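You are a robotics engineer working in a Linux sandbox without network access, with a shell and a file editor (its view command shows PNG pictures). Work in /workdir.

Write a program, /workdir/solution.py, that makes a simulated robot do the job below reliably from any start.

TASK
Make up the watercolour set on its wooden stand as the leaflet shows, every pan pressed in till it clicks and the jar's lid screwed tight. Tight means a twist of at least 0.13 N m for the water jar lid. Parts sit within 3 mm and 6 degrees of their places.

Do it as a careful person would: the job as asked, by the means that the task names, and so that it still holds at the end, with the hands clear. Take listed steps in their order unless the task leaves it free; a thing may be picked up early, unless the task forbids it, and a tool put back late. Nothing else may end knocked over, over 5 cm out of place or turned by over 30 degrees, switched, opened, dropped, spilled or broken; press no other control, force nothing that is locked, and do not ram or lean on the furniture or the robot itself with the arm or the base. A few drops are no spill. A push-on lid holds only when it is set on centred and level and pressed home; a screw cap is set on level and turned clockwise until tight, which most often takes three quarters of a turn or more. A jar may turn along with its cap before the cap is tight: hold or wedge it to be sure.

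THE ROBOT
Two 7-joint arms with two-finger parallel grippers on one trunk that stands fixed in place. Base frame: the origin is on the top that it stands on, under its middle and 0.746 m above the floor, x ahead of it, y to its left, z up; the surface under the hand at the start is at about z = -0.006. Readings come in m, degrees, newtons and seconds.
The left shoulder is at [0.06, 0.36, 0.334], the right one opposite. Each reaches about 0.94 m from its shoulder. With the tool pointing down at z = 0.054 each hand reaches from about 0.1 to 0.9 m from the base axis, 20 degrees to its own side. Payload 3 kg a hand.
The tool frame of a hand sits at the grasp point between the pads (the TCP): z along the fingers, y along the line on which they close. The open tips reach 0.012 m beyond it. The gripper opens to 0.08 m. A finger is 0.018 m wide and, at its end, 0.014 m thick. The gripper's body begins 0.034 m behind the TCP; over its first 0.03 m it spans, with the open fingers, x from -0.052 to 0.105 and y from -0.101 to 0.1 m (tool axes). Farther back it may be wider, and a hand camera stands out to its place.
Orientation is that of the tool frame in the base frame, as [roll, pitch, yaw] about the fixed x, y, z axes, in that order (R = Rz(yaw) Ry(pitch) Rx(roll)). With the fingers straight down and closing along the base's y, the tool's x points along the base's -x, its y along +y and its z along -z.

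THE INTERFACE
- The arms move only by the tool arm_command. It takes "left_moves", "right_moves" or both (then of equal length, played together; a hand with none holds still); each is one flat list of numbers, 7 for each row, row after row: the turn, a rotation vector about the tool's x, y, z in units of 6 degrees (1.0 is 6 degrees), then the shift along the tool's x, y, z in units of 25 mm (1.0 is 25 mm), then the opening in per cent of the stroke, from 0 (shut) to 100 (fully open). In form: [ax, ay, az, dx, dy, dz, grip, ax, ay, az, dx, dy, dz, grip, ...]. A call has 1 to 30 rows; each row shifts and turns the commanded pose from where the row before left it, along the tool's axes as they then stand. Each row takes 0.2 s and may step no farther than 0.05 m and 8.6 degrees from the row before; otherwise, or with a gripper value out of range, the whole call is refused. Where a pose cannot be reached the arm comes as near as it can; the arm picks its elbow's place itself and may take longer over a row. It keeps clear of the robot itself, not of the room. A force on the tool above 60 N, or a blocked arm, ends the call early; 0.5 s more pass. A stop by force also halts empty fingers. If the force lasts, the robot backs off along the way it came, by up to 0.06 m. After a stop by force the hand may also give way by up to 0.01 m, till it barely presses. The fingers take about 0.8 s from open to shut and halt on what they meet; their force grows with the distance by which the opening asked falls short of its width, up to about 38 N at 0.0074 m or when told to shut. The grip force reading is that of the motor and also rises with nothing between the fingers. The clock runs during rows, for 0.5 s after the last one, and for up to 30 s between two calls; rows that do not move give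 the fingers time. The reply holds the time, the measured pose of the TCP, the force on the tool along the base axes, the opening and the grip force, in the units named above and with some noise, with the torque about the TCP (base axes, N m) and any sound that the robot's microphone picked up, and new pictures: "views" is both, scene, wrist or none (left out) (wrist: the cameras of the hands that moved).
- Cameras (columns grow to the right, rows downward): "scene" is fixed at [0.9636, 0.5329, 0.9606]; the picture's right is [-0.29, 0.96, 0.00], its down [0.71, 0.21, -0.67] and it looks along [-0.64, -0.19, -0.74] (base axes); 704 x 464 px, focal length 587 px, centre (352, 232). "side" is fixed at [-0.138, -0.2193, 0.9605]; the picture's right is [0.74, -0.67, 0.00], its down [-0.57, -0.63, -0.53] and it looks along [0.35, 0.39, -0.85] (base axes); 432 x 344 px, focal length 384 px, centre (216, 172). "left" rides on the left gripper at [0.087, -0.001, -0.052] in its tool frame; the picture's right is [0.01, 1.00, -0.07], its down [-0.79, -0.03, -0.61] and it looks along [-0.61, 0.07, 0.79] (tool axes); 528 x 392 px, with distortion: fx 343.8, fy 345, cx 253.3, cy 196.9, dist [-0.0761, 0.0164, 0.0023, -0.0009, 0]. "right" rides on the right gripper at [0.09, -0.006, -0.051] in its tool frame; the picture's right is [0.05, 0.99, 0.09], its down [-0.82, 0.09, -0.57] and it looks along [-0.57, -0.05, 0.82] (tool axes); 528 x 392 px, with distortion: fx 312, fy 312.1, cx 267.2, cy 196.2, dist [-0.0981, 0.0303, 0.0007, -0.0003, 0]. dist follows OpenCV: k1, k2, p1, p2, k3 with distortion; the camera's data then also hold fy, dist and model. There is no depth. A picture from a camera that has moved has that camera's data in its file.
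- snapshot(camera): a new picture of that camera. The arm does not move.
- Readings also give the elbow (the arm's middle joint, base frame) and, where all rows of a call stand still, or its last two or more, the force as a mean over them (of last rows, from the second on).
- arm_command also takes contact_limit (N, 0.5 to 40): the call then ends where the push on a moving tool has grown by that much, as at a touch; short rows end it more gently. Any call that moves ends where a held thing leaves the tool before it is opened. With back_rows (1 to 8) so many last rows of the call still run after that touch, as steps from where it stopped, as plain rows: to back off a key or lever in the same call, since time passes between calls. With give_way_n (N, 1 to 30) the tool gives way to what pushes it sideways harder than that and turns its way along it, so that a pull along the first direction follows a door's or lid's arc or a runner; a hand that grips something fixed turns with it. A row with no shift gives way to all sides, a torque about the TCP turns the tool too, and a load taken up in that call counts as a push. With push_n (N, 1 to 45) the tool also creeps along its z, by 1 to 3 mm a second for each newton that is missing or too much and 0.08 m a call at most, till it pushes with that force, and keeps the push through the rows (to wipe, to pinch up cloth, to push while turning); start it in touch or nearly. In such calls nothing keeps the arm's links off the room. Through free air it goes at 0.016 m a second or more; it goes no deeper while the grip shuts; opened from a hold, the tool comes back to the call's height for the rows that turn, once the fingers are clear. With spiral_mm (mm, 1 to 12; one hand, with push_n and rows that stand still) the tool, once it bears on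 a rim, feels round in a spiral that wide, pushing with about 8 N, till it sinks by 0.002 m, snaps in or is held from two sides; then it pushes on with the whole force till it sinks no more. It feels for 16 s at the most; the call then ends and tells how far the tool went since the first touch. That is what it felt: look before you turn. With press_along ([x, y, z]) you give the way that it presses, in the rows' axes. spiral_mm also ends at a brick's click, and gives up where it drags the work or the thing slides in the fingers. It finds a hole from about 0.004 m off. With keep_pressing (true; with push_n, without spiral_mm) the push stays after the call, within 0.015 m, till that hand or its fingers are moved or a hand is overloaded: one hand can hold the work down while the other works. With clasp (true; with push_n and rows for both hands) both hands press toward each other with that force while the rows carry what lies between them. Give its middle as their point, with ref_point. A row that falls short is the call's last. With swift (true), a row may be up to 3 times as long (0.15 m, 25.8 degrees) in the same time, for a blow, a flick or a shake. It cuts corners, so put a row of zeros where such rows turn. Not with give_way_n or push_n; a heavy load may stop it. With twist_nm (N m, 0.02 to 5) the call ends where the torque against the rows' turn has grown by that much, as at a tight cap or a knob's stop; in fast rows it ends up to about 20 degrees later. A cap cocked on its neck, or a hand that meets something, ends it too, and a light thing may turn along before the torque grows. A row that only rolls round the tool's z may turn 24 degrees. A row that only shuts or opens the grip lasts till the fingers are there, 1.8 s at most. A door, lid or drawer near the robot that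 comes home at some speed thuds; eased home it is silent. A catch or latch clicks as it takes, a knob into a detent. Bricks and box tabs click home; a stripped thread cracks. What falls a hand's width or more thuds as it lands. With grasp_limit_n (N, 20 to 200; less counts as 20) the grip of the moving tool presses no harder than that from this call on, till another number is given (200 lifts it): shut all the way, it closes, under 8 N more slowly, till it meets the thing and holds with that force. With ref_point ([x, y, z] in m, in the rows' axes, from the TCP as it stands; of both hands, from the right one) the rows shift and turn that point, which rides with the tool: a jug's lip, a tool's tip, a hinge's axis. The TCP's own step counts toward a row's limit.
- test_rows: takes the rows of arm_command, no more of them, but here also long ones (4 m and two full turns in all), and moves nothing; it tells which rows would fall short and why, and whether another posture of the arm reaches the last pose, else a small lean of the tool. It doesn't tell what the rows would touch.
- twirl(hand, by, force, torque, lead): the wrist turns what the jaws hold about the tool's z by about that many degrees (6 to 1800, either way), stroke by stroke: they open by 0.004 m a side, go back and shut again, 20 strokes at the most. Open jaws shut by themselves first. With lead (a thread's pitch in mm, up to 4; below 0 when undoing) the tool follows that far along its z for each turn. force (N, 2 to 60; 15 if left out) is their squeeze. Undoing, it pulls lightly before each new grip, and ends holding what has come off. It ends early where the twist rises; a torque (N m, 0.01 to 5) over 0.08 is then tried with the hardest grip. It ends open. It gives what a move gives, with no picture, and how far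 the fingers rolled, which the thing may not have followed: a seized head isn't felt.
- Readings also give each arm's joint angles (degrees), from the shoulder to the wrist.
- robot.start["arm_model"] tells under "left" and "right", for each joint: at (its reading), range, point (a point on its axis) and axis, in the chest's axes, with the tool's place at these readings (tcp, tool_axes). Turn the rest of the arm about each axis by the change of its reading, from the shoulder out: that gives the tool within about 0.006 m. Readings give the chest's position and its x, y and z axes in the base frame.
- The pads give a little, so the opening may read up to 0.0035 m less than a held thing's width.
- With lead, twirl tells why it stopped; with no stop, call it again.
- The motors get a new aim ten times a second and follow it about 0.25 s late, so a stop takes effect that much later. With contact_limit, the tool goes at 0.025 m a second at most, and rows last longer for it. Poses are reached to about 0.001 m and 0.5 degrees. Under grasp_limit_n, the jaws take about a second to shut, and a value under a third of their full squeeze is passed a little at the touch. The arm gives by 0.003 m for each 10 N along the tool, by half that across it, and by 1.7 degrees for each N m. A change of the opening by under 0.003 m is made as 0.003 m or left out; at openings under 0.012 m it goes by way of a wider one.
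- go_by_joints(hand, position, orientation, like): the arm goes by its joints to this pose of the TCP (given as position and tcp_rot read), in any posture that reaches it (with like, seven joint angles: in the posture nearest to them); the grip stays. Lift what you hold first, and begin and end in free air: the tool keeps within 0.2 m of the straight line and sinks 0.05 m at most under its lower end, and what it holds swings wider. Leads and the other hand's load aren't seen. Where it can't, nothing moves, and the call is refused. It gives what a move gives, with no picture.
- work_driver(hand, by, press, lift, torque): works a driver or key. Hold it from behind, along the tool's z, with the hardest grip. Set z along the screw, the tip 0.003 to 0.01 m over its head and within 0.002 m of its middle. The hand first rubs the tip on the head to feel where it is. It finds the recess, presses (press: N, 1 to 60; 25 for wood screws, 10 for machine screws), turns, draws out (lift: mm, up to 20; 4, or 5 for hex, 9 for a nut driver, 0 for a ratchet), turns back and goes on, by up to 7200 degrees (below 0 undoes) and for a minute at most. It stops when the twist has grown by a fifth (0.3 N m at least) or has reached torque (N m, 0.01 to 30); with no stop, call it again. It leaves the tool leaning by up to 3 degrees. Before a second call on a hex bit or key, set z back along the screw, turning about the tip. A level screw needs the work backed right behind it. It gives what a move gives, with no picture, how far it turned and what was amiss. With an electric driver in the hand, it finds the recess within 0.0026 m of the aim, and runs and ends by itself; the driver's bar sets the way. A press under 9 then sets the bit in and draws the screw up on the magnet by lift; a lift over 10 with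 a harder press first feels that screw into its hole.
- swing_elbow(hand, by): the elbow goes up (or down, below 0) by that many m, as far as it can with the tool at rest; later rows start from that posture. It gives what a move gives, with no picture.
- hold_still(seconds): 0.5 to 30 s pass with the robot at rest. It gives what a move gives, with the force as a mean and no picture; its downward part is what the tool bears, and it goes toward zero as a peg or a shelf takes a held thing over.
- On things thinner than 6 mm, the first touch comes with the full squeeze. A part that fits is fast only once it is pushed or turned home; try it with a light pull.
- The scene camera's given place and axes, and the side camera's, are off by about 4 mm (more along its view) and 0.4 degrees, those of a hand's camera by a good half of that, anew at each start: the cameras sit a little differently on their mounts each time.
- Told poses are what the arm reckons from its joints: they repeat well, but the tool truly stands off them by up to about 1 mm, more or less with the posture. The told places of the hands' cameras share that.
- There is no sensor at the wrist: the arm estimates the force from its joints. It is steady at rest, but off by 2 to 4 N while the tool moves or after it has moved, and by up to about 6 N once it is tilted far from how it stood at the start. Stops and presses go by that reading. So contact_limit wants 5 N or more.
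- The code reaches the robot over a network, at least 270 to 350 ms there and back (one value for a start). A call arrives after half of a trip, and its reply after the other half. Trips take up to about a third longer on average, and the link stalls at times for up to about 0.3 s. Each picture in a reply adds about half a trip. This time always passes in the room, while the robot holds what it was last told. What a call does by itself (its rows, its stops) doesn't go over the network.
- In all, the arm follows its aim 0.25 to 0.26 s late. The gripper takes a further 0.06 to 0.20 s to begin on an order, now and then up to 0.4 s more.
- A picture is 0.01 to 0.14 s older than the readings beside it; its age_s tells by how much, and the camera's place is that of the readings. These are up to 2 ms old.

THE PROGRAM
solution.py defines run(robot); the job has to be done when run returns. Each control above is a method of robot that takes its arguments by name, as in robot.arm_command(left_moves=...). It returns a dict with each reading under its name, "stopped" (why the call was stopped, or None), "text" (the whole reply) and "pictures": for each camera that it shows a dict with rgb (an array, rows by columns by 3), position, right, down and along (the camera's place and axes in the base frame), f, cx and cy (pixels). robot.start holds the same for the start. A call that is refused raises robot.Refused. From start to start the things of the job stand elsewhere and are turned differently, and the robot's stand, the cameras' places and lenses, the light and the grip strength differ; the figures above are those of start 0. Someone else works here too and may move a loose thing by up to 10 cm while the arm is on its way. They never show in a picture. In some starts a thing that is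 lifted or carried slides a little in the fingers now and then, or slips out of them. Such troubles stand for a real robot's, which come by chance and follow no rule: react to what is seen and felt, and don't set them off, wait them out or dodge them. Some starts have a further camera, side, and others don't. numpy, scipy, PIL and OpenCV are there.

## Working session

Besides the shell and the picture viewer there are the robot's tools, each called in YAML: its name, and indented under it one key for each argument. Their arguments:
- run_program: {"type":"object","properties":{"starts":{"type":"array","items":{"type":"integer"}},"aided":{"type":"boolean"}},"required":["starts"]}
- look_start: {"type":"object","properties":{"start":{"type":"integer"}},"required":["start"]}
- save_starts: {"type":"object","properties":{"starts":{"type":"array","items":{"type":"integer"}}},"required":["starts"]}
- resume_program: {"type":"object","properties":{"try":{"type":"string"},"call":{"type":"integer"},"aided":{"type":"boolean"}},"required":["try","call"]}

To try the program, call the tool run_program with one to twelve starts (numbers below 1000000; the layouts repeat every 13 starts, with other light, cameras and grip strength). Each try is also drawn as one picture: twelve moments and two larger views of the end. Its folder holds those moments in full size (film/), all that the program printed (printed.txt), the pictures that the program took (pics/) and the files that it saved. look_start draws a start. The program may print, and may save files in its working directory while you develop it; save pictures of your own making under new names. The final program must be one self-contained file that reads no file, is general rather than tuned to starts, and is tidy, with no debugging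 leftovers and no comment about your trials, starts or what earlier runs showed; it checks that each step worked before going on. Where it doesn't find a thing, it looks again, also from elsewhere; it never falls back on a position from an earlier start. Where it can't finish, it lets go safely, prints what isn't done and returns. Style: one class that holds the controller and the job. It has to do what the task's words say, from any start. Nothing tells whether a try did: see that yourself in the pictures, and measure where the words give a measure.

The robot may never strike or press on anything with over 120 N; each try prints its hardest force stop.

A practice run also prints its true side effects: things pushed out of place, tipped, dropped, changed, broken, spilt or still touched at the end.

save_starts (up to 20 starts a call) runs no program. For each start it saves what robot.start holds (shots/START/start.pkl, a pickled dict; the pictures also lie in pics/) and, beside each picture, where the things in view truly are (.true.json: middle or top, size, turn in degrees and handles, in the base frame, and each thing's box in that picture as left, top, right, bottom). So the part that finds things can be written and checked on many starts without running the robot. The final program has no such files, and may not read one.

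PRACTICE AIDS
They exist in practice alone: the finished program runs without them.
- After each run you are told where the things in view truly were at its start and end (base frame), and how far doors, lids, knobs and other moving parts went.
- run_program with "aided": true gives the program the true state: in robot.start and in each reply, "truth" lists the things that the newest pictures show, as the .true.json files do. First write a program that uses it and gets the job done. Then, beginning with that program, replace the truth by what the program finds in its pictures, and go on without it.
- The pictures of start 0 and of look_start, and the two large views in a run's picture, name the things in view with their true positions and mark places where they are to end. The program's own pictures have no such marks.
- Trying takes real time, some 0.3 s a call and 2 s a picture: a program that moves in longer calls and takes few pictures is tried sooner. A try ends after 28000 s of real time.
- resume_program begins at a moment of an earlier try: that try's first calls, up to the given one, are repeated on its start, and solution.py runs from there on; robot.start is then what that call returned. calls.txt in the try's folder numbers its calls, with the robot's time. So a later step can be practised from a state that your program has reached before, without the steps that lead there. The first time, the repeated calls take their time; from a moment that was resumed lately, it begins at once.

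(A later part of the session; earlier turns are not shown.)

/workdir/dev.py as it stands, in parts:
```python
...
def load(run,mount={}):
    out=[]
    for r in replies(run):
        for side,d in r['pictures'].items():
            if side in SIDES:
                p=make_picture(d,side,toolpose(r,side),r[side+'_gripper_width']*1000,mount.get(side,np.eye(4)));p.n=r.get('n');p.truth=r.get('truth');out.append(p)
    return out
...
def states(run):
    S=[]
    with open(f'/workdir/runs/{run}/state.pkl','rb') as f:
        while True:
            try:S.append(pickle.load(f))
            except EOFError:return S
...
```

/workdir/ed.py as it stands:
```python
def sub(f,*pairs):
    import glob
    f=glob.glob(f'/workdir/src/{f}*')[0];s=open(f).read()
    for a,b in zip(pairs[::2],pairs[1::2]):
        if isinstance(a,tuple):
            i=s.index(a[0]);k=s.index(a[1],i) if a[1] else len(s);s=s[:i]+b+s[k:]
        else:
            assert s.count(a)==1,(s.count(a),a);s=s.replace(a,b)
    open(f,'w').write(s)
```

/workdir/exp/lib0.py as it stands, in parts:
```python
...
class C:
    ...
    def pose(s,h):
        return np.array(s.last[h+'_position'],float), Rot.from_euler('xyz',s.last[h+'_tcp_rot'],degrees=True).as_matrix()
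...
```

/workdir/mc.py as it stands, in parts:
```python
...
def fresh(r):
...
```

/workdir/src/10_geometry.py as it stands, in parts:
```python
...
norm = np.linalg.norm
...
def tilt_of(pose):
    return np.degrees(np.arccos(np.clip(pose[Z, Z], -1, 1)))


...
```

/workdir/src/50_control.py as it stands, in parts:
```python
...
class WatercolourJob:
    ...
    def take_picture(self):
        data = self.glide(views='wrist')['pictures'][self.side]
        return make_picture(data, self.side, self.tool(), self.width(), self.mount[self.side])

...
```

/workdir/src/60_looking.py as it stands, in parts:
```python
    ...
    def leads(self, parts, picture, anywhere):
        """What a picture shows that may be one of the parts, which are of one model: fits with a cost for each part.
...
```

```bash
cd /workdir && python - <<'EOF'
from ed import sub
sub('80',"            self.take_picture()  #D\n","")
EOF
cat > t24.py <<'EOF'
# 'anywhere' leads offline: jar on its side
from mc import *
r='014_start4';j=fresh(r)
S=[s for s in states(r) if s['n']<=140][-1]
for p,q in zip(j.parts,S['parts']):p.pose=q.pose
P=[p for p in load(r,j.mount) if 122<p.n<240]
print(len(P))
for k in (15,12,13,19,16,0,2,11):
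    p=j.parts[k];p.found=False;t=time.time();o=[]
    for pic in P[:22]:
        for f in j.leads([p],pic,True):o.append((f.costs[0],pic.n,f.pose[:3,3].round(),f.kind.fallen,tilt_of(f.pose)))
    print(p.name,p.pose[:3,3].round(),f'{(time.time()-t)/22:.1f}s');seen=[]
    for c,n,x,fl,tl in sorted(o,key=lambda a:a[0]):
        if c<18 and not any(norm(x-y)<8 and fl==g for y,g in seen):seen.append((x,fl));print(f'   {c:.1f} #{n} {x}','F'*fl,f'{tl:.0f}',end=';')
    print();p.found=k!=15
EOF
OMP_NUM_THREADS=1 python t24.py
```

```text
38
light blue jar [ 101. -161.  131.] 1.8s
   3.5 #133 [ 180. -144.   23.] F 0;   6.9 #137 [ 191. -146.   23.] F 0;   13.1 #131 [ 185. -150.   25.]  0;   14.1 #184 [  -5. -521.   23.] F 0;   15.0 #184 [  -5. -531.   23.] F 0;   15.8 #147 [ 181. -143.   25.]  7;   15.9 #161 [   1. -469.   23.] F 0;   16.4 #184 [ -10. -500.   25.]  0;   16.8 #129 [ 177. -153.   23.] F 0;   17.2 #142 [ -59. -161.   23.] F 0;   17.7 #184 [  -5. -510.   23.] F 0;   17.8 #142 [ -48. -161.   23.] F 0;
pale pink eraser [277.  57.  22.] 1.4s
   1.1 #137 [278.  57.  22.]  0;   5.4 #181 [216. 486.  16.]  0;   6.1 #179 [402. -53.  21.]  0;   6.5 #179 [389. -53.  20.]  0;   7.9 #168 [-145.  262.    9.]  0;   7.9 #189 [224. 481.  19.] F 0;   8.0 #179 [ 433. -170.   28.] F 0;   8.6 #179 [ 419. -196.   28.] F 0;   8.6 #168 [-188.    3.   12.] F 0;   9.0 #177 [397. -48.  30.] F 0;   9.1 #164 [218. 227.  30.] F 5;   9.1 #189 [311. 214.  46.] F 0;   9.2 #189 [263. 194.  27.]  0;   9.3 #164 [254. 159.  27.]  25;   9.4 #179 [ 425. -185.   28.] F 0;   9.5 #164 [238. 188.  27.]  11;   9.6 #177 [398. -49.  27.]  0;   9.8 #181 [231. 321.  16.]  0;   9.9 #189 [255. 316.  16.]  0;   10.1 #189 [263. 220.  27.]  0;   10.2 #189 [313. 238.  46.] F 0;   10.4 #187 [300. 179.  27.]  0;   10.5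 #189 [258. 316.  19.] F 0;   10.6 #168 [297.  55.  22.]  0;   10.7 #189 [246. 192.  27.]  14;   10.8 #179 [399. -52.  19.] F 0;   10.8 #147 [ 411. -203.   25.]  0;   10.9 #164 [286. 189.  27.]  10;   11.1 #179 [ 411. -210.   28.] F 0;   11.1 #147 [ 417. -191.   25.]  0;   11.2 #135 [-124. -223.   12.] F 0;   11.4 #164 [255. 105.  27.]  0;   11.7 #157 [284. 200.  27.]  0;   11.7 #187 [300. 205.  27.]  0;   11.7 #137 [395. -40.  30.] F 0;   11.8 #172 [ 351. -661.   28.] F 0;   11.8 #157 [285. 226.  27.]  0;   11.8 #184 [  41. -708.   12.] F 0;   11.9 #142 [-144. -241.   28.] F 0;   11.9 #189 [262. 247.  27.]  0;   11.9 #189 [294. 244.  27.]  0;   12.0 #164 [238. 158.  27.]  0;   12.0 #168 [-142.  229.   28.] F 0;   12.0 #189 [424. 347.  19.] F 0;   12.0 #174 [-234. -684.    9.]  0;   12.0 #177 [ 410. -186.   28.] F 0;   12.0 #177 [ 440. -146.   25.]  0;   12.1 #184 [  63. -586.   12.] F 0;   12.1 #161 [ -45. -501.    9.]  0;   12.2 #181 [253. 182.  27.]  12;   12.7 #189 [239. 499.  23.]  0;   12.7 #174 [-106. -441.    9.]  0;   12.8 #179 [418. -41.  30.] F 0;   12.8 #147 [ 426. -175.   25.]  0;   12.8 #168 [-123.  293.   28.] F 0;   12.8 #157 [280. 237.  30.] F 0;   12.8 #164 [255. 132.  27.]  21;   12.8 #133 [234. -47.  27.]  0;   12.9 #147 [ 432. -165.   25.]  0;   12.9 #131 [217. -25.  26.]  6;   13.0 #189 [406. 330.  18.] F 0;   13.1 #157 [238. 150.  27.]  7;   13.2 #157 [286. 174.  27.]  0;   13.2 #181 [238. 160.  46.] F 6;   13.3 #187 [301. 153.  27.]  0;   13.4 #164 [241. 315.  12.] F 0;   13.4 #164 [236. 247.  30.] F 0;   13.5 #168 [-181.   95.    9.]  13;   13.5 #164 [239. 118.  46.] F 7;   13.6 #142 [ -84. -245.    9.]  0;   13.6 #189 [266. 147.  46.] F 5;   13.6 #189 [265. 140.  27.]  0;   13.7 #161 [ -89. -454.   12.] F 0;   13.7 #137 [280.  48.  46.] F 0;   13.7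 #137 [283.  49.  30.] F 0;   13.7 #142 [-302.  -78.    9.]  0;   13.7 #147 [253. -52.  28.] F 0;   13.8 #147 [251. -50.  27.]  5;   13.8 #194 [-137.  365.    9.]  0;   13.8 #174 [-111. -349.   28.] F 0;   13.8 #184 [  67. -601.   28.] F 0;   13.9 #179 [ 440. -157.   28.] F 0;   14.0 #142 [-282.   -3.    9.]  0;   14.0 #194 [-224.  133.    9.]  0;   14.1 #147 [ 197. -150.    9.]  18;   14.1 #152 [ -81. -269.    9.]  9;   14.2 #142 [-130. -291.    9.]  0;   14.2 #184 [  40. -708.    9.]  12;   14.3 #172 [ 377. -676.   12.] F 0;   14.3 #174 [-220. -660.   28.] F 0;   14.4 #164 [238. 134.  46.] F 14;   14.4 #187 [299. 232.  27.]  0;   14.5 #172 [ 375. -681.    9.]  0;   14.5 #142 [-128. -250.    9.]  0;   14.6 #174 [-112. -449.   28.] F 0;   14.7 #131 [237. -41.  30.] F 0;   14.7 #189 [259. 501.  23.]  0;   14.8 #172 [ 196. -674.    9.]  0;   14.8 #172 [ 278. -657.    9.]  0;   14.8 #172 [ 294. -677.    9.]  0;   14.9 #174 [-107. -441.   12.] F 0;   14.9 #137 [413.  -5.  30.] F 4;   14.9 #189 [264. 167.  27.]  0;   14.9 #147 [ 413. -444.   28.] F 0;   15.0 #157 [214. 217.  30.] F 0;   15.0 #157 [253. 199.  27.]  0;   15.0 #164 [253. 210.  27.]  11;   15.0 #189 [235. 332.  19.] F 17;   15.1 #142 [-180. -216.    9.]  0;   15.2 #133 [219. -34.  30.] F 11;   15.2 #184 [  67. -602.   12.] F 0;   15.2 #147 [ 424. -172.   28.] F 0;   15.3 #142 [-194.   48.   28.] F 0;   15.3 #164 [288.  96.  46.] F 0;   15.3 #164 [236.  94.  46.] F 0;   15.5 #181 [237. 181.  46.] F 6;   15.5 #179 [ 414. -211.   25.]  0;   15.6 #152 [-227. -147.    9.]  0;   15.6 #164 [288. 105.  27.]  0;   15.6 #164 [281. 186.  46.] F 0;   15.8 #181 [239. 185.  30.] F 0;   15.8 #137 [482. -20.  12.] F 4;   15.8 #177 [ 437. -134.   28.] F 0;   15.9 #168 [-177.  263.    9.]  0;   15.9 #137 [ 493. -178.   35.]  0;   15.9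 #133 [235. -50.  30.] F 0;   15.9 #164 [381. -37.  30.] F 0;   15.9 #189 [295. 198.  27.]  0;   15.9 #147 [ 404. -202.   28.] F 0;   16.0 #129 [222. -40.  46.] F 0;   16.1 #179 [ 443. -225.   25.]  0;   16.1 #187 [271. 130.  27.]  19;   16.1 #147 [ 480. -225.   38.] F 10;   16.2 #157 [285. 148.  27.]  0;   16.2 #142 [-143. -212.   28.] F 0;   16.2 #168 [-81. 207.  28.] F 0;   16.3 #172 [ 155. -596.   12.] F 0;   16.4 #189 [312. 193.  46.] F 0;   16.4 #172 [ 159. -570.   28.] F 0;   16.4 #131 [218. -24.  27.] F 8;   16.5 #161 [  33. -579.   12.] F 0;   16.5 #157 [ 31. 269.  12.] F 0;   16.5 #157 [252. 226.  27.]  0;   16.5 #161 [  75. -596.   28.] F 0;   16.6 #181 [240. 409.  39.] F 0;   16.6 #164 [253. 234.  27.]  0;   16.7 #129 [-52. -98.  12.] F 0;   16.7 #168 [-124.  144.   28.] F 0;   16.9 #164 [286. 234.  27.]  0;   17.0 #187 [301. 103.  27.]  7;   17.0 #189 [264. 213.  46.] F 0;   17.0 #157 [253. 147.  27.]  0;   17.0 #131 [261.  49.  46.] F 0;   17.0 #177 [ 443. -123.   28.] F 0;   17.1 #168 [-181.   65.   28.] F 11;   17.1 #137 [ 465. -166.   25.]  18;   17.1 #194 [-240.  134.   28.] F 0;   17.1 #164 [287. 163.  46.] F 0;   17.2 #177 [ 442. -140.   23.] F 0;   17.2 #177 [ 435. -151.   23.] F 0;   17.3 #164 [288. 131.  27.]  7;   17.4 #187 [422. -16.  30.] F 9;   17.4 #147 [ 475. -234.   38.] F 11;   17.4 #172 [ 390. -623.   28.] F 6;   17.4 #157 [253. 173.  27.]  0;   17.5 #177 [ 419. -183.   25.]  0;   17.5 #189 [265. 114.  27.]  0;   17.5 #172 [ 398. -229.   33.] F 0;   17.5 #189 [230. 239.  30.] F 0;   17.6 #142 [-247. -215.    9.]  0;   17.6 #161 [  49. -441.    9.]  0;   17.7 #189 [240. 325.  19.] F 0;   17.7 #137 [ 479. -204.   35.]  0;   17.7 #189 [408. 242.  30.] F 0;   17.7 #168 [-10. 267.  12.] F 0;   17.8 #164 [281. 143.  46.] F 21;   17.8 #147 [ 399.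 -212.   28.] F 0;   17.8 #181 [237. 205.  27.]  0;   17.9 #142 [-234. -215.    9.]  0;   18.0 #157 [238. 177.  27.]  6;
white dish [250. -13.  23.] 0.4s
   0.8 #164 [249. -14.  23.]  0;   10.7 #164 [307. -10.  42.]  11;   13.1 #184 [  58. -450.   10.]  0;   13.8 #137 [256. -13.  28.]  0;   15.2 #131 [  56. -274.   10.]  0;   17.1 #133 [299. -17.  42.]  6;   17.3 #133 [  53. -292.   10.]  16;
black lid [ 332. -239.    7.] 0.4s
   0.1 #129 [ 331. -239.    7.]  0;   9.3 #157 [-67. 269.   7.]  0;   12.0 #164 [314. -11.  39.]  0;   13.0 #137 [259. -16.  39.]  0;   15.0 #129 [ -69. -260.    7.]  0;   15.6 #164 [244.  -7.  39.]  0;   16.0 #164 [383. -10.  25.]  16;   16.1 #181 [254. 448.  15.]  0;   16.7 #133 [249. -17.  39.]  17;   17.3 #168 [-121.  325.    7.]  0;
yellow pencil [ 478. -200.   21.] 1.2s
   3.2 #179 [ 478. -198.   21.]  0;
yellow pan [256. 399.  16.] 7.4s
   0.7 #181 [255. 396.  15.]  0;   3.9 #189 [259. 395.  19.] F 0;   7.5 #181 [249. 394.  19.] F 0;   7.6 #133 [ 199. -166.    8.] F 0;   7.6 #189 [392. 410.  15.]  0;   8.3 #168 [-125.  375.    8.] F 0;   9.2 #157 [ 61. 273.   8.] F 0;   9.6 #187 [294.  53.  38.] F 0;   10.2 #174 [-389. -298.    8.] F 0;   10.3 #131 [276.  53.  38.] F 12;   10.4 #142 [  53. -268.    8.] F 0;   10.6 #131 [ 165. -148.    8.] F 0;   10.6 #181 [278. 502.  15.] F 0;   11.0 #181 [244. 375.  25.] F 0;   11.0 #168 [-126.  322.    8.] F 0;   11.1 #131 [265.  54.  38.] F 0;   11.2 #189 [306. 221.  26.] F 0;   11.5 #168 [-126.  297.    8.] F 0;   11.6 #181 [217. 485.  15.] F 0;   12.2 #189 [221. 505.  15.] F 0;   12.3 #181 [281. 490.  15.] F 0;   12.5 #164 [491. -42.   8.] F 0;   12.6 #137 [ 453. -251.   34.] F 0;   12.8 #172 [ 360. -689.    8.] F 0;   13.0 #157 [ 42. 272.   8.] F 0;   13.1 #168 [ 58. 262.   8.] F 0;   13.1 #152 [ -40.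 -246.    8.] F 0;   13.1 #184 [ -35. -578.    8.] F 0;   13.1 #135 [ 176. -172.    8.] F 0;   13.2 #189 [280. 512.  15.] F 0;   13.2 #135 [-133. -243.    8.] F 0;   13.6 #164 [501.  97.   8.] F 0;   13.6 #174 [-112. -337.    8.] F 0;   13.9 #157 [-203.  105.    8.] F 0;   13.9 #184 [ -71. -542.    8.] F 0;   14.1 #142 [-235. -244.    8.] F 0;   14.1 #168 [-125.  313.    8.]  0;   14.1 #189 [260. 387.  25.] F 9;   14.4 #189 [306. 247.  26.] F 0;   14.4 #164 [244. 105.  26.] F 0;   14.6 #129 [  60. -276.    8.] F 0;   14.7 #168 [-260.   14.    8.] F 0;   14.8 #164 [251. 338.  31.] F 0;   14.9 #189 [265. 318.  15.] F 0;   14.9 #172 [ 369. -688.    8.] F 0;   14.9 #184 [  64. -454.    8.] F 0;   15.0 #181 [231. 314.  15.] F 0;   15.0 #142 [-307.  -85.    8.] F 0;   15.1 #181 [232. 322.   8.] F 0;   15.4 #152 [ -46. -240.    8.] F 0;   15.4 #137 [ 159. -174.    8.] F 0;   15.4 #184 [ -71. -551.    8.] F 0;   15.5 #152 [-220. -109.    8.] F 0;   15.5 #133 [ 203. -149.    8.] F 0;   15.6 #124 [  96. -151.    8.] F 0;   15.6 #133 [238. -27.  40.] F 7;   15.6 #124 [ 104. -150.    8.] F 0;   15.7 #168 [-96. 205.   8.] F 0;   15.7 #189 [398. 331.  15.] F 0;   15.7 #194 [-99. 242.   8.] F 0;   15.8 #133 [238. -18.  40.] F 0;   15.8 #179 [ 517. -206.   43.] F 10;   15.8 #161 [  60. -443.    8.] F 0;   15.8 #194 [-305.  366.    8.] F 0;   15.9 #168 [-134.  272.    8.] F 0;   15.9 #189 [307. 194.  26.] F 0;   16.0 #135 [ 182. -145.    8.] F 0;   16.1 #161 [  45. -707.    8.] F 0;   16.1 #177 [391. -49.  26.] F 0;   16.1 #147 [ 195. -139.    8.] F 0;   16.2 #142 [-127. -258.    8.]  0;   16.5 #152 [-125. -377.    8.] F 5;   16.5 #181 [251. 321.  40.] F 0;   16.6 #194 [-97. 417.   8.] F 0;   16.6 #142 [-193.   33.    8.] F 0;   16.6 #142 [-242. -360.    8.]  0;   16.6 #194 [-201.  366.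    8.] F 0;   16.6 #174 [ -46. -475.    8.] F 0;   16.7 #137 [ 473. -123.   43.] F 10;   16.7 #142 [-161. -245.    8.] F 0;   16.8 #168 [-125.  338.    8.]  0;   16.8 #189 [259. 362.  31.] F 0;   16.8 #174 [-135. -179.    8.] F 0;   16.9 #194 [-189.  470.    8.] F 0;   16.9 #174 [-379. -300.    8.] F 0;   16.9 #152 [-221.  -99.    8.] F 0;   17.0 #194 [-245.  248.    8.] F 0;   17.0 #129 [ -23. -236.    8.] F 0;   17.1 #129 [ -65. -220.    8.] F 0;   17.2 #164 [399. 247.  26.] F 0;   17.2 #168 [-190.   88.    8.] F 0;   17.3 #194 [-231.  224.    8.] F 0;   17.3 #133 [ 178. -161.    8.] F 0;   17.3 #168 [-290.   44.    8.] F 0;   17.3 #147 [ 163. -131.    8.] F 0;   17.3 #179 [ 517. -160.   29.] F 0;   17.3 #129 [-103. -225.    8.] F 0;   17.3 #147 [ 191. -159.    8.] F 0;   17.3 #152 [-235. -154.    8.] F 0;   17.4 #194 [-224.  335.    8.] F 0;   17.4 #194 [-191.  368.    8.] F 0;   17.4 #174 [-116. -450.    8.] F 0;   17.4 #194 [-197.  471.    8.] F 0;   17.4 #161 [ 201. -555.    8.] F 0;   17.4 #189 [253. 193.  26.] F 0;   17.5 #157 [237. 239.  30.] F 0;   17.5 #157 [239. 211.  36.] F 0;   17.5 #157 [297. 250.  26.] F 0;   17.5 #142 [-317.  -84.    8.] F 0;   17.5 #137 [ 421. -239.   29.] F 0;   17.6 #135 [  69. -272.    8.] F 0;   17.6 #174 [-196. -292.    8.] F 0;   17.6 #157 [271. 181.  26.]  0;   17.6 #157 [215. 229.  30.] F 0;   17.6 #129 [ -29. -230.    8.] F 0;   17.6 #164 [260. -14.  40.] F 0;   17.7 #137 [ 485. -111.   34.] F 0;   17.7 #184 [ -78. -722.    8.] F 0;   17.7 #157 [-21. 233.   8.] F 0;   17.8 #168 [-135.  273.   18.] F 0;   17.8 #189 [395. 374.  31.] F 0;   17.8 #177 [409. -49.  26.] F 0;   17.8 #161 [  36. -707.    8.] F 0;   17.8 #194 [-220.  171.    8.] F 0;   17.8 #177 [377. -13.  26.] F 0;   17.8 #194 [-217.  285.    8.] F 0;   17.8 #133 [ 187.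 -169.    8.] F 0;   17.8 #179 [384. -54.  21.] F 0;   17.9 #142 [ -46. -217.    8.] F 0;   17.9 #157 [270. 240.  26.]  0;   18.0 #137 [ 482. -131.   37.] F 18;   18.0 #147 [ 423. -483.    8.] F 0;   18.0 #161 [ -18. -574.    8.] F 0;   18.0 #184 [  32. -716.    8.] F 0;
white pan [330. 349.  16.] 5.9s
   1.4 #189 [329. 348.  15.]  0;   2.3 #142 [ -38. -262.    8.]  0;   2.7 #189 [324. 403.  15.]  0;   3.2 #168 [-125.  313.    8.]  0;   4.0 #184 [  65. -447.    8.]  0;   4.4 #142 [ -47. -262.    8.]  0;   4.6 #189 [329. 348.  15.] F 0;   4.9 #168 [-135.  277.   18.] F 0;   5.1 #142 [ -56. -263.    8.]  0;   6.3 #131 [259.  54.  38.]  0;   6.4 #168 [-125.  295.   12.] F 0;   6.8 #142 [-231. -257.    8.]  0;   7.3 #157 [ 32. 278.   8.]  0;   7.6 #133 [ 199. -166.    8.] F 0;   8.1 #157 [280.  49.  38.]  0;   8.1 #168 [-125.  338.    8.]  0;   8.3 #168 [-125.  375.    8.] F 0;   8.3 #181 [281. 498.  15.]  0;   8.6 #187 [294.  53.  38.]  7;   8.8 #187 [335. 316.  12.]  0;   8.9 #135 [ 169. -501.    8.]  0;   9.2 #157 [ 60. 274.   8.]  0;   9.2 #157 [ 61. 273.   8.] F 0;   9.2 #184 [ -66. -546.    8.]  0;   9.3 #181 [233. 434.  23.]  0;   9.5 #168 [-124.  376.    8.]  0;   9.6 #187 [294.  53.  38.] F 0;   9.7 #131 [  31. -277.    8.]  0;   9.8 #137 [ 457. -259.   34.]  0;   9.9 #189 [220. 502.  15.]  0;   10.0 #181 [319. 396.  15.]  0;   10.2 #174 [-389. -298.    8.] F 0;   10.3 #164 [490.  96.  12.] F 0;   10.3 #131 [276.  53.  38.] F 12;   10.4 #157 [246. 263.  36.] F 0;   10.4 #142 [-102. -278.   12.] F 0;   10.4 #142 [  53. -268.    8.] F 0;   10.4 #174 [-387. -302.    8.]  0;   10.5 #187 [485. -49.  18.] F 8;   10.5 #157 [-204.  105.    8.]  0;   10.5 #164 [488. -42.   8.]  0;   10.5 #142 [-127. -258.    8.]  0;   10.6 #131 [ 165. -148.    8.] F 0;   10.6 #181 [278. 502.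  15.] F 0;   11.0 #142 [-233. -224.   18.] F 0;   11.0 #184 [ -34. -485.    8.]  0;   11.0 #129 [  61. -277.    8.]  0;   11.0 #168 [-126.  322.    8.] F 0;   11.1 #131 [265.  54.  38.] F 0;   11.1 #168 [-110.  272.   18.] F 0;   11.2 #189 [306. 221.  26.] F 0;   11.2 #179 [483.  -6.  12.] F 0;   11.3 #184 [ -66. -554.    8.]  0;   11.4 #172 [ 361. -689.    8.]  0;   11.6 #181 [217. 485.  15.] F 0;   11.6 #137 [ 453. -242.   43.] F 0;   11.6 #184 [ -36. -577.    8.]  0;   11.6 #174 [-378. -305.    8.]  0;   11.7 #137 [ 186. -129.   12.] F 0;   11.7 #168 [-133.  272.    8.]  0;   11.8 #131 [  62. -269.    8.]  0;   12.0 #168 [-62. 249.  18.] F 0;   12.0 #194 [-101.  435.   18.] F 0;   12.1 #147 [ 159. -153.    8.]  0;   12.2 #189 [221. 505.  15.] F 0;   12.3 #184 [ -27. -581.   12.] F 0;   12.3 #142 [-242. -360.    8.]  0;   12.3 #181 [281. 490.  15.] F 0;   12.4 #189 [221. 492.  19.] F 0;   12.5 #164 [491. -42.   8.] F 0;   12.5 #137 [273.  53.  38.]  0;   12.5 #124 [  97. -151.   12.] F 0;   12.6 #157 [-196.  103.    8.]  0;   12.6 #137 [ 453. -251.   34.] F 0;   12.6 #131 [ 191. -178.    8.]  0;   12.7 #142 [   8. -216.   18.] F 0;   12.7 #135 [ -75. -189.   18.] F 0;   12.8 #172 [ 360. -689.    8.] F 0;   12.8 #161 [ -24. -573.    8.]  0;   12.8 #177 [472. -23.  12.] F 0;   12.8 #181 [273. 458.  25.] F 0;   12.8 #168 [-103.  178.   18.] F 0;   12.9 #164 [470. -33.  18.] F 0;   12.9 #147 [ 196. -158.   18.] F 5;   12.9 #137 [ 422. -236.   29.]  0;   13.0 #142 [-228. -234.   12.] F 0;   13.0 #137 [ 415. -231.   34.]  0;   13.0 #129 [ -60. -221.    8.]  0;   13.0 #142 [-160. -264.    8.]  0;   13.0 #157 [ 42. 272.   8.] F 0;   13.0 #168 [-56. 250.  12.] F 0;   13.0 #135 [ 175. -495.    8.]  0;   13.0 #184 [ -46. -575.    8.]  0;   13.1 #174 [-133. -182.    8.]  0;   13.1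 #168 [ 58. 262.   8.] F 0;   13.1 #152 [ -40. -246.    8.] F 0;   13.1 #184 [  70. -487.   18.] F 0;   13.1 #184 [ -35. -578.    8.] F 0;   13.1 #135 [ 176. -172.    8.] F 0;   13.2 #152 [ -93. -268.    8.]  0;   13.2 #142 [-179. -186.    8.]  0;   13.2 #168 [-54. 265.  12.] F 0;   13.2 #189 [280. 512.  15.] F 0;   13.2 #172 [ 357. -679.   18.] F 0;   13.2 #135 [-133. -243.    8.] F 0;   13.2 #124 [ 106. -150.   12.] F 0;   13.3 #137 [ 195. -151.   12.] F 0;   13.3 #181 [315. 399.  22.]  0;   13.3 #179 [482. -25.  12.] F 0;   13.3 #164 [489.  83.  12.] F 0;   13.3 #181 [220. 448.  15.]  0;   13.3 #189 [279. 514.  15.]  0;   13.4 #142 [ -50. -219.    8.]  0;   13.4 #157 [-23.  88.   8.]  0;   13.4 #168 [-112.  345.   18.] F 0;   13.4 #142 [-132. -231.    8.]  0;   13.5 #164 [478.  99.  18.] F 0;   13.6 #164 [501.  97.   8.] F 0;   13.6 #174 [-112. -337.    8.] F 0;   13.7 #147 [ 165. -126.    8.]  0;   13.7 #152 [ -99. -274.    8.]  0;   13.7 #129 [-101. -219.    8.]  0;   13.7 #157 [248. 268.  30.] F 0;   13.8 #184 [ -34. -586.   18.] F 0;   13.8 #135 [ 176. -172.    8.]  0;   13.8 #174 [ -43. -475.    8.]  0;   13.8 #168 [-96. 207.   8.]  0;   13.8 #142 [  17. -239.   12.] F 0;   13.9 #157 [-203.  105.    8.] F 0;   13.9 #137 [ 158. -175.    8.]  0;   13.9 #184 [ -71. -542.    8.] F 0;   13.9 #133 [ 165. -141.   12.] F 0;   13.9 #142 [  19. -219.   18.] F 0;   14.0 #164 [233. 312.  15.]  0;   14.0 #174 [-110. -336.    8.]  0;   14.0 #161 [  53. -442.    8.]  0;   14.1 #194 [-222.  440.    8.]  0;   14.1 #142 [-235. -244.    8.] F 0;   14.1 #181 [322. 352.  15.] F 0;   14.1 #147 [ 201. -137.   18.] F 6;   14.1 #133 [ 194. -141.    8.]  0;   14.1 #129 [ -91. -221.    8.]  0;   14.3 #168 [-34. 244.  18.] F 0;   14.3 #184 [ -26. -512.   18.] F 0;   14.3 #181 [215. 458.  25.]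 F 0;   14.3 #142 [-170. -186.    8.]  0;   14.4 #189 [306. 247.  26.] F 0;   14.4 #164 [244. 105.  26.] F 0;   14.4 #174 [-254. -666.   18.] F 0;   14.4 #152 [-234. -154.    8.]  0;   14.4 #161 [  45. -709.    8.]  0;   14.5 #142 [ -44. -225.    8.]  0;   14.5 #177 [489.  53.  12.] F 15;   14.5 #184 [-176. -623.   12.] F 0;   14.5 #174 [-125. -182.    8.]  0;   14.6 #174 [-214. -269.    8.]  0;   14.6 #129 [  60. -276.    8.] F 0;   14.6 #181 [-55. 222.   8.]  0;   14.7 #142 [-166. -258.    8.]  0;   14.7 #142 [-278. -185.    8.]  0;   14.7 #168 [-260.   14.    8.] F 0;   14.8 #194 [-100.  418.    8.]  0;   14.8 #194 [-95. 439.  12.] F 0;   14.8 #168 [ 33. 232.  18.] F 0;   14.8 #164 [251. 338.  31.] F 0;   14.9 #135 [-114. -236.    8.]  0;   14.9 #189 [265. 318.  15.] F 0;   14.9 #172 [ 369. -688.    8.] F 0;   14.9 #184 [  64. -454.    8.] F 0;   15.0 #161 [  52. -706.   12.] F 0;   15.0 #142 [-235. -264.    8.]  0;   15.0 #157 [-69. 267.   8.]  0;   15.0 #181 [231. 314.  15.] F 0;   15.0 #142 [-307.  -85.    8.] F 0;   15.0 #184 [ -55. -552.   12.] F 0;   15.1 #181 [232. 322.   8.] F 0;   15.1 #184 [ -45. -579.   12.] F 0;   15.1 #184 [ -28. -491.    8.]  0;   15.1 #135 [-135. -230.   12.] F 0;   15.1 #181 [216. 492.  15.]  0;   15.2 #124 [  92. -147.   18.] F 0;   15.2 #135 [ 183. -143.    8.]  0;   15.2 #142 [-127. -344.   12.] F 0;   15.2 #189 [269. 443.  40.] F 0;   15.2 #152 [-223. -109.    8.]  0;   15.2 #179 [ 427. -260.    8.]  0;   15.2 #181 [256. 339.  31.]  6;   15.2 #194 [-222.  448.    8.]  0;   15.2 #142 [ -19. -245.   12.] F 0;   15.3 #133 [232. -14.  49.] F 0;   15.3 #187 [313. 247.  30.] F 0;   15.3 #124 [ 102. -151.    8.]  7;   15.4 #194 [-229.  223.    8.]  0;   15.4 #152 [ -46. -240.    8.] F 0;   15.4 #179 [389. -53.  21.]  0;   15.4 #137 [ 159.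 -174.    8.] F 0;   15.4 #184 [ -71. -551.    8.] F 0;   15.5 #152 [-220. -109.    8.] F 0;   15.5 #133 [ 203. -149.    8.] F 0;   15.6 #181 [303. 387.  26.] F 0;   15.6 #133 [238. -27.  40.] F 7;   15.6 #174 [-113. -450.    8.]  0;   15.6 #147 [ 192. -152.    8.]  0;   15.7 #168 [-101.  198.   12.] F 0;   15.7 #137 [ 177. -127.   12.] F 0;   15.7 #147 [ 417. -468.   18.] F 0;   15.7 #168 [-96. 205.   8.] F 0;   15.7 #194 [-99. 273.   8.]  0;   15.7 #189 [398. 331.  15.] F 0;   15.7 #189 [395. 366.  31.]  0;   15.7 #194 [-99. 242.   8.] F 0;   15.8 #133 [238. -18.  40.] F 0;   15.8 #168 [-92. 188.  12.] F 0;   15.8 #133 [  65. -266.   18.] F 10;   15.8 #161 [  60. -443.    8.] F 0;   15.8 #194 [-305.  366.    8.] F 0;   15.8 #184 [  46. -490.   18.] F 0;   15.9 #168 [-134.  272.    8.] F 0;   15.9 #189 [307. 194.  26.] F 0;   15.9 #161 [  40. -444.   18.] F 0;   15.9 #179 [ 426. -242.   33.] F 0;   15.9 #142 [ -83. -263.    8.]  0;   15.9 #135 [ -68. -195.   18.] F 0;   16.0 #135 [ 182. -145.    8.] F 0;   16.0 #177 [484. -39.  18.] F 22;   16.0 #161 [  76. -678.    8.]  0;   16.0 #157 [ 74. 248.  18.] F 0;   16.0 #161 [ 219. -574.    8.]  7;   16.0 #174 [-137. -180.   12.] F 0;   16.1 #172 [ 160. -656.    8.]  0;   16.1 #161 [  45. -707.    8.] F 0;   16.1 #194 [-93. 267.   8.]  0;   16.1 #161 [ -73. -466.    8.]  0;   16.1 #177 [391. -49.  26.] F 0;   16.1 #135 [ 185. -130.    8.]  0;   16.1 #147 [ 195. -139.    8.] F 0;   16.2 #161 [  51. -699.   18.] F 0;   16.2 #147 [ 169. -133.    8.]  8;   16.2 #161 [ -52. -498.   12.] F 0;   16.2 #181 [240. 436.  31.]  0;   16.2 #137 [ 482. -109.   34.]  11;   16.3 #181 [310. 357.  19.] F 0;   16.3 #152 [-150. -458.    8.]  0;   16.3 #189 [326. 338.  25.] F 0;   16.4 #147 [ 199. -166.   18.] F 11;   16.4 #129 [ -56. -184.   18.]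 F 0;   16.4 #129 [ -89. -113.    8.]  0;   16.4 #164 [400. 248.  26.]  0;   16.4 #161 [  80. -547.    8.]  8;   16.5 #152 [-125. -377.    8.] F 5;   16.5 #189 [335. 339.  25.] F 0;   16.5 #129 [ -58. -214.   12.] F 0;   16.5 #131 [ -24. -221.   18.] F 0;   16.5 #168 [-193.  319.    8.]  0;   16.5 #184 [  32. -715.    8.]  7;   16.5 #174 [-138. -308.    8.]  10;   16.6 #131 [  50. -247.   12.] F 0;   16.6 #142 [ -78. -256.   12.] F 0;   16.6 #157 [-96.  83.   8.]  0;   16.6 #194 [-97. 417.   8.] F 0;   16.6 #142 [-193.   33.    8.] F 0;   16.6 #161 [  36. -708.    8.]  0;   16.6 #189 [264. 354.  31.]  0;   16.6 #194 [-201.  366.    8.] F 0;   16.6 #179 [ 601. -509.    8.]  0;   16.6 #174 [ -46. -475.    8.] F 0;   16.7 #164 [219. 108.  30.] F 0;   16.7 #164 [240. 156.  26.]  10;   16.7 #174 [-252. -555.    8.]  0;   16.7 #142 [-161. -245.    8.] F 0;   16.8 #131 [ 201. -151.    8.]  10;   16.8 #189 [259. 362.  31.] F 0;   16.9 #174 [-218. -394.    8.]  10;   16.9 #129 [ -11. -223.   18.] F 0;   16.9 #174 [-107. -212.    8.]  0;   16.9 #164 [219. 119.  30.] F 0;   16.9 #194 [-189.  470.    8.] F 0;   16.9 #174 [-379. -300.    8.] F 0;   16.9 #152 [-221.  -99.    8.] F 0;   16.9 #184 [ 266. -689.   18.] F 0;   17.0 #172 [ 408. -647.    8.]  0;   17.0 #168 [  4. 240.  12.] F 0;   17.0 #131 [ -25. -232.   12.] F 0;   17.0 #133 [ 166. -132.   18.] F 0;   17.0 #133 [ 199. -166.    8.]  0;   17.0 #161 [ -51. -481.   12.] F 0;   17.0 #194 [-200.  454.   18.] F 0;   17.0 #194 [-245.  248.    8.] F 0;   17.0 #161 [ -84. -464.    8.]  0;   17.1 #129 [  63. -247.   12.] F 0;   17.1 #161 [ -56. -605.    8.]  0;   17.1 #147 [ 432. -534.    8.]  0;   17.1 #147 [ 423. -484.    8.]  0;   17.1 #129 [ -65. -220.    8.] F 0;   17.1 #181 [236. 241.  36.] F 0;   17.2 #174 [-124. -182.   12.]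 F 0;   17.2 #172 [ 143. -584.    8.]  0;   17.2 #164 [399. 247.  26.] F 0;   17.2 #194 [-142.  469.    8.]  0;   17.2 #177 [478.  67.  12.] F 0;   17.2 #168 [-190.   88.    8.] F 0;   17.3 #164 [219.  98.  36.] F 0;   17.3 #179 [ 409. -211.   28.] F 0;   17.3 #194 [-231.  224.    8.] F 0;   17.3 #133 [ 178. -161.    8.] F 0;   17.3 #168 [-290.   44.    8.] F 0;   17.3 #137 [ 191. -169.   12.] F 0;   17.3 #161 [-165. -555.    8.]  0;   17.3 #129 [ -16. -233.   12.] F 0;   17.3 #147 [ 163. -131.    8.] F 0;   17.3 #179 [ 517. -160.   29.] F 0;   17.3 #194 [-99. 368.  18.] F 10;   17.3 #129 [-103. -225.    8.] F 0;   17.3 #147 [ 191. -159.    8.] F 0;   17.3 #161 [ 228. -574.    8.]  7;   17.3 #168 [-90. 201.   8.]  0;   17.3 #152 [-235. -154.    8.] F 0;   17.3 #135 [  70. -258.   18.] F 0;   17.4 #194 [-224.  335.    8.] F 0;   17.4 #194 [-191.  368.    8.] F 0;   17.4 #174 [-116. -450.    8.] F 0;   17.4 #161 [-166. -544.    8.]  0;   17.4 #194 [-197.  471.    8.] F 0;   17.4 #161 [ 201. -555.    8.] F 0;   17.4 #164 [240. 130.  26.]  15;   17.4 #189 [253. 193.  26.] F 0;   17.5 #135 [  45. -267.   18.] F 0;   17.5 #177 [476.  24.  12.] F 0;   17.5 #161 [ -56. -484.    8.]  0;   17.5 #194 [-232.  126.    8.]  0;   17.5 #184 [ -76. -612.    8.]  0;   17.5 #137 [ 522. -124.   34.]  18;   17.5 #157 [297. 250.  26.] F 0;   17.5 #142 [-317.  -84.    8.] F 0;   17.5 #161 [ -53. -598.   12.] F 0;   17.5 #161 [ -56. -495.    8.]  0;   17.6 #164 [237. 107.  36.] F 0;   17.6 #189 [235. 473.  40.] F 0;   17.6 #135 [  69. -272.    8.] F 0;   17.6 #164 [498.  83.  12.] F 0;   17.6 #135 [-123. -235.    8.]  0;   17.6 #174 [-196. -292.    8.] F 0;   17.6 #164 [260. -14.  40.] F 0;   17.6 #174 [-344. -511.    8.]  0;   17.6 #131 [272.  54.  48.] F 8;   17.7 #142 [-178.    8.    8.]  0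;   17.7 #133 [ 186. -170.    8.]  14;   17.7 #131 [-73. -68.   8.]  0;   17.7 #172 [ 405. -641.   18.] F 0;   17.7 #137 [ 485. -111.   34.] F 0;   17.7 #187 [262. 155.  30.] F 0;   17.7 #184 [ -78. -722.    8.] F 0;   17.7 #168 [ 20. 237.  12.] F 0;   17.7 #174 [-242. -691.    8.]  0;   17.7 #184 [ -96. -583.    8.]  0;   17.7 #157 [-21. 233.   8.] F 0;   17.7 #174 [-344. -519.    8.]  0;   17.7 #161 [  80. -555.    8.]  7;   17.7 #172 [ 344. -708.    8.]  0;   17.7 #179 [ 621. -538.    8.]  0;   17.8 #179 [ 425. -250.   18.] F 0;   17.8 #189 [395. 374.  31.] F 0;   17.8 #177 [480.  90.  12.] F 0;   17.8 #177 [409. -49.  26.] F 0;   17.8 #161 [  36. -707.    8.] F 0;   17.8 #194 [-220.  171.    8.] F 0;   17.8 #177 [377. -13.  26.] F 0;   17.8 #177 [477.  51.  12.] F 0;   17.8 #135 [  55. -275.   18.] F 0;   17.8 #152 [-201. -453.    8.]  0;   17.8 #194 [-217.  285.    8.] F 0;   17.8 #179 [384. -54.  21.] F 0;   17.9 #142 [ -46. -217.    8.] F 0;   17.9 #124 [  95. -137.   18.] F 0;   17.9 #142 [-132. -225.   18.] F 0;   17.9 #174 [-218. -386.    8.]  10;   17.9 #135 [-117. -224.   18.] F 0;   17.9 #135 [ 184. -168.    8.] F 0;   18.0 #147 [ 423. -483.    8.] F 0;   18.0 #174 [-224. -635.    8.]  0;   18.0 #135 [ 246. -422.   18.] F 0;   18.0 #161 [ -18. -574.    8.] F 0;   18.0 #184 [  32. -716.    8.] F 0;
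< truncated lines 16-17 >
... F 0;   16.9 #184 [ -46. -575.    8.]  0;   17.0 #135 [-116. -126.    8.]  0;   17.0 #147 [ 444. -512.   12.] F 0;   17.0 #131 [ 191. -178.    8.]  0;   17.0 #194 [-245.  248.    8.] F 0;   17.0 #157 [ 55. 245.  12.] F 0;   17.0 #172 [ 344. -708.    8.]  0;   17.0 #142 [-132. -231.    8.]  0;   17.0 #189 [255. 135.  30.] F 14;   17.0 #129 [ -23. -236.    8.] F 0;   17.0 #147 [ 427. -510.   12.] F 0;   17.1 #135 [ 179. -445.   12.] F 0;   17.1 #131 [  42. -249.   12.] F 0;   17.1 #181 [299. 260.  36.] F 0;   17.1 #152 [-201. -453.    8.]  0;   17.1 #172 [ 472. -715.   12.] F 0;   17.1 #164 [279. 266.  30.] F 0;   17.1 #189 [251. 472.  15.] F 0;   17.1 #179 [ 432. -250.   12.] F 7;   17.1 #129 [ -65. -220.    8.] F 0;   17.1 #179 [ 424. -221.   37.] F 0;   17.2 #194 [-141.  405.   12.] F 0;   17.2 #164 [399. 247.  26.] F 0;   17.2 #181 [237. 152.  36.] F 18;   17.2 #164 [296. 136.  30.] F 15;   17.2 #187 [366. 266.  30.] F 0;   17.2 #164 [294. 214.  30.] F 11;   17.2 #168 [-190.   88.    8.] F 0;   17.3 #142 [-235. -237.    8.]  0;   17.3 #133 [ 409. -173.   18.] F 9;   17.3 #177 [480.  90.  12.] F 0;   17.3 #194 [-231.  224.    8.] F 0;   17.3 #133 [ 178. -161.    8.] F 0;   17.3 #168 [-290.   44.    8.] F 0;   17.3 #147 [ 163. -131.    8.] F 0;   17.3 #187 [485. -49.  18.] F 8;   17.3 #179 [ 517. -160.   29.] F 0;   17.3 #129 [-103. -225.    8.] F 0;   17.3 #147 [ 191. -159.    8.] F 0;   17.3 #135 [ 200. -121.   18.] F 0;   17.3 #152 [-235. -154.    8.] F 0;   17.3 #142 [-228. -234.   12.] F 0;   17.4 #194 [-224.  335.    8.] F 0;   17.4 #194 [-191.  368.    8.] F 0;   17.4 #181 [244. 160.  30.] F 14;   17.4 #174 [-116. -450.    8.] F 0;   17.4 #179 [416. -72.  18.] F 0;   17.4 #157 [ 60. 274.   8.]  0;   17.4 #194 [-197.  471.    8.] F 0;   17.4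 #133 [ 415. -163.   18.] F 9;   17.4 #147 [ 199. -166.   18.] F 11;   17.4 #172 [ 482. -715.   12.] F 0;   17.4 #161 [ 201. -555.    8.] F 0;   17.4 #189 [253. 193.  26.] F 0;   17.4 #168 [ 20. 237.  12.] F 0;   17.4 #129 [ -89. -113.    8.]  0;   17.5 #189 [318. 458.  40.] F 0;   17.5 #177 [ 412. -196.   18.] F 0;   17.5 #157 [297. 250.  26.] F 0;   17.5 #142 [-317.  -84.    8.] F 0;   17.5 #131 [256.  54.  38.]  8;   17.6 #135 [  69. -272.    8.] F 0;   17.6 #137 [258. 100.  36.] F 17;   17.6 #174 [-196. -292.    8.] F 0;   17.6 #157 [291. 208.  36.] F 0;   17.6 #129 [ -29. -230.    8.] F 0;   17.6 #172 [ 391. -243.   18.] F 0;   17.6 #164 [260. -14.  40.] F 0;   17.6 #187 [317. 219.  36.] F 0;   17.6 #129 [ -11. -223.   18.] F 0;   17.7 #137 [ 460. -251.   29.]  0;   17.7 #147 [ 457. -253.   43.] F 11;   17.7 #137 [ 485. -111.   34.] F 0;   17.7 #184 [ -78. -722.    8.] F 0;   17.7 #129 [  63. -247.   12.] F 0;   17.7 #157 [-21. 233.   8.] F 0;   17.7 #152 [-159. -269.   12.] F 0;   17.7 #194 [-222.  440.    8.]  0;   17.8 #189 [395. 374.  31.] F 0;   17.8 #189 [256. 430.  15.]  0;   17.8 #142 [-127. -257.    8.]  0;   17.8 #177 [409. -49.  26.] F 0;   17.8 #161 [  36. -707.    8.] F 0;   17.8 #161 [ -56. -605.    8.]  0;   17.8 #194 [-220.  171.    8.] F 0;   17.8 #177 [377. -13.  26.] F 0;   17.8 #137 [ 490. -133.   12.] F 0;   17.8 #129 [ -16. -233.   12.] F 0;   17.8 #177 [475.  24.  12.] F 0;   17.8 #174 [-242. -691.    8.]  0;   17.8 #194 [-217.  285.    8.] F 0;   17.8 #133 [ 187. -169.    8.] F 0;   17.8 #179 [384. -54.  21.] F 0;   17.9 #142 [ -46. -217.    8.] F 0;   17.9 #177 [477.  51.  12.] F 0;   17.9 #168 [  5. 240.  12.] F 0;   17.9 #174 [-214. -269.    8.]  0;   17.9 #161 [ -53. -598.   12.] F 0;   17.9 #177 [478.  67.  12.] F 0;   17.9 #189 [254. 211.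  30.] F 0;   17.9 #189 [219. 250.  30.] F 0;   17.9 #157 [246. 240.  26.]  0;   17.9 #164 [298. 106.  36.] F 15;   17.9 #189 [302. 215.  36.] F 0;   17.9 #133 [ 166. -132.   18.] F 0;   17.9 #129 [ -24. -223.   12.] F 0;   18.0 #164 [298. 131.  36.] F 11;   18.0 #147 [ 423. -483.    8.] F 0;   18.0 #161 [ -18. -574.    8.] F 0;   18.0 #184 [  32. -716.    8.] F 0;   18.0 #135 [ 175. -495.    8.]  0;
```

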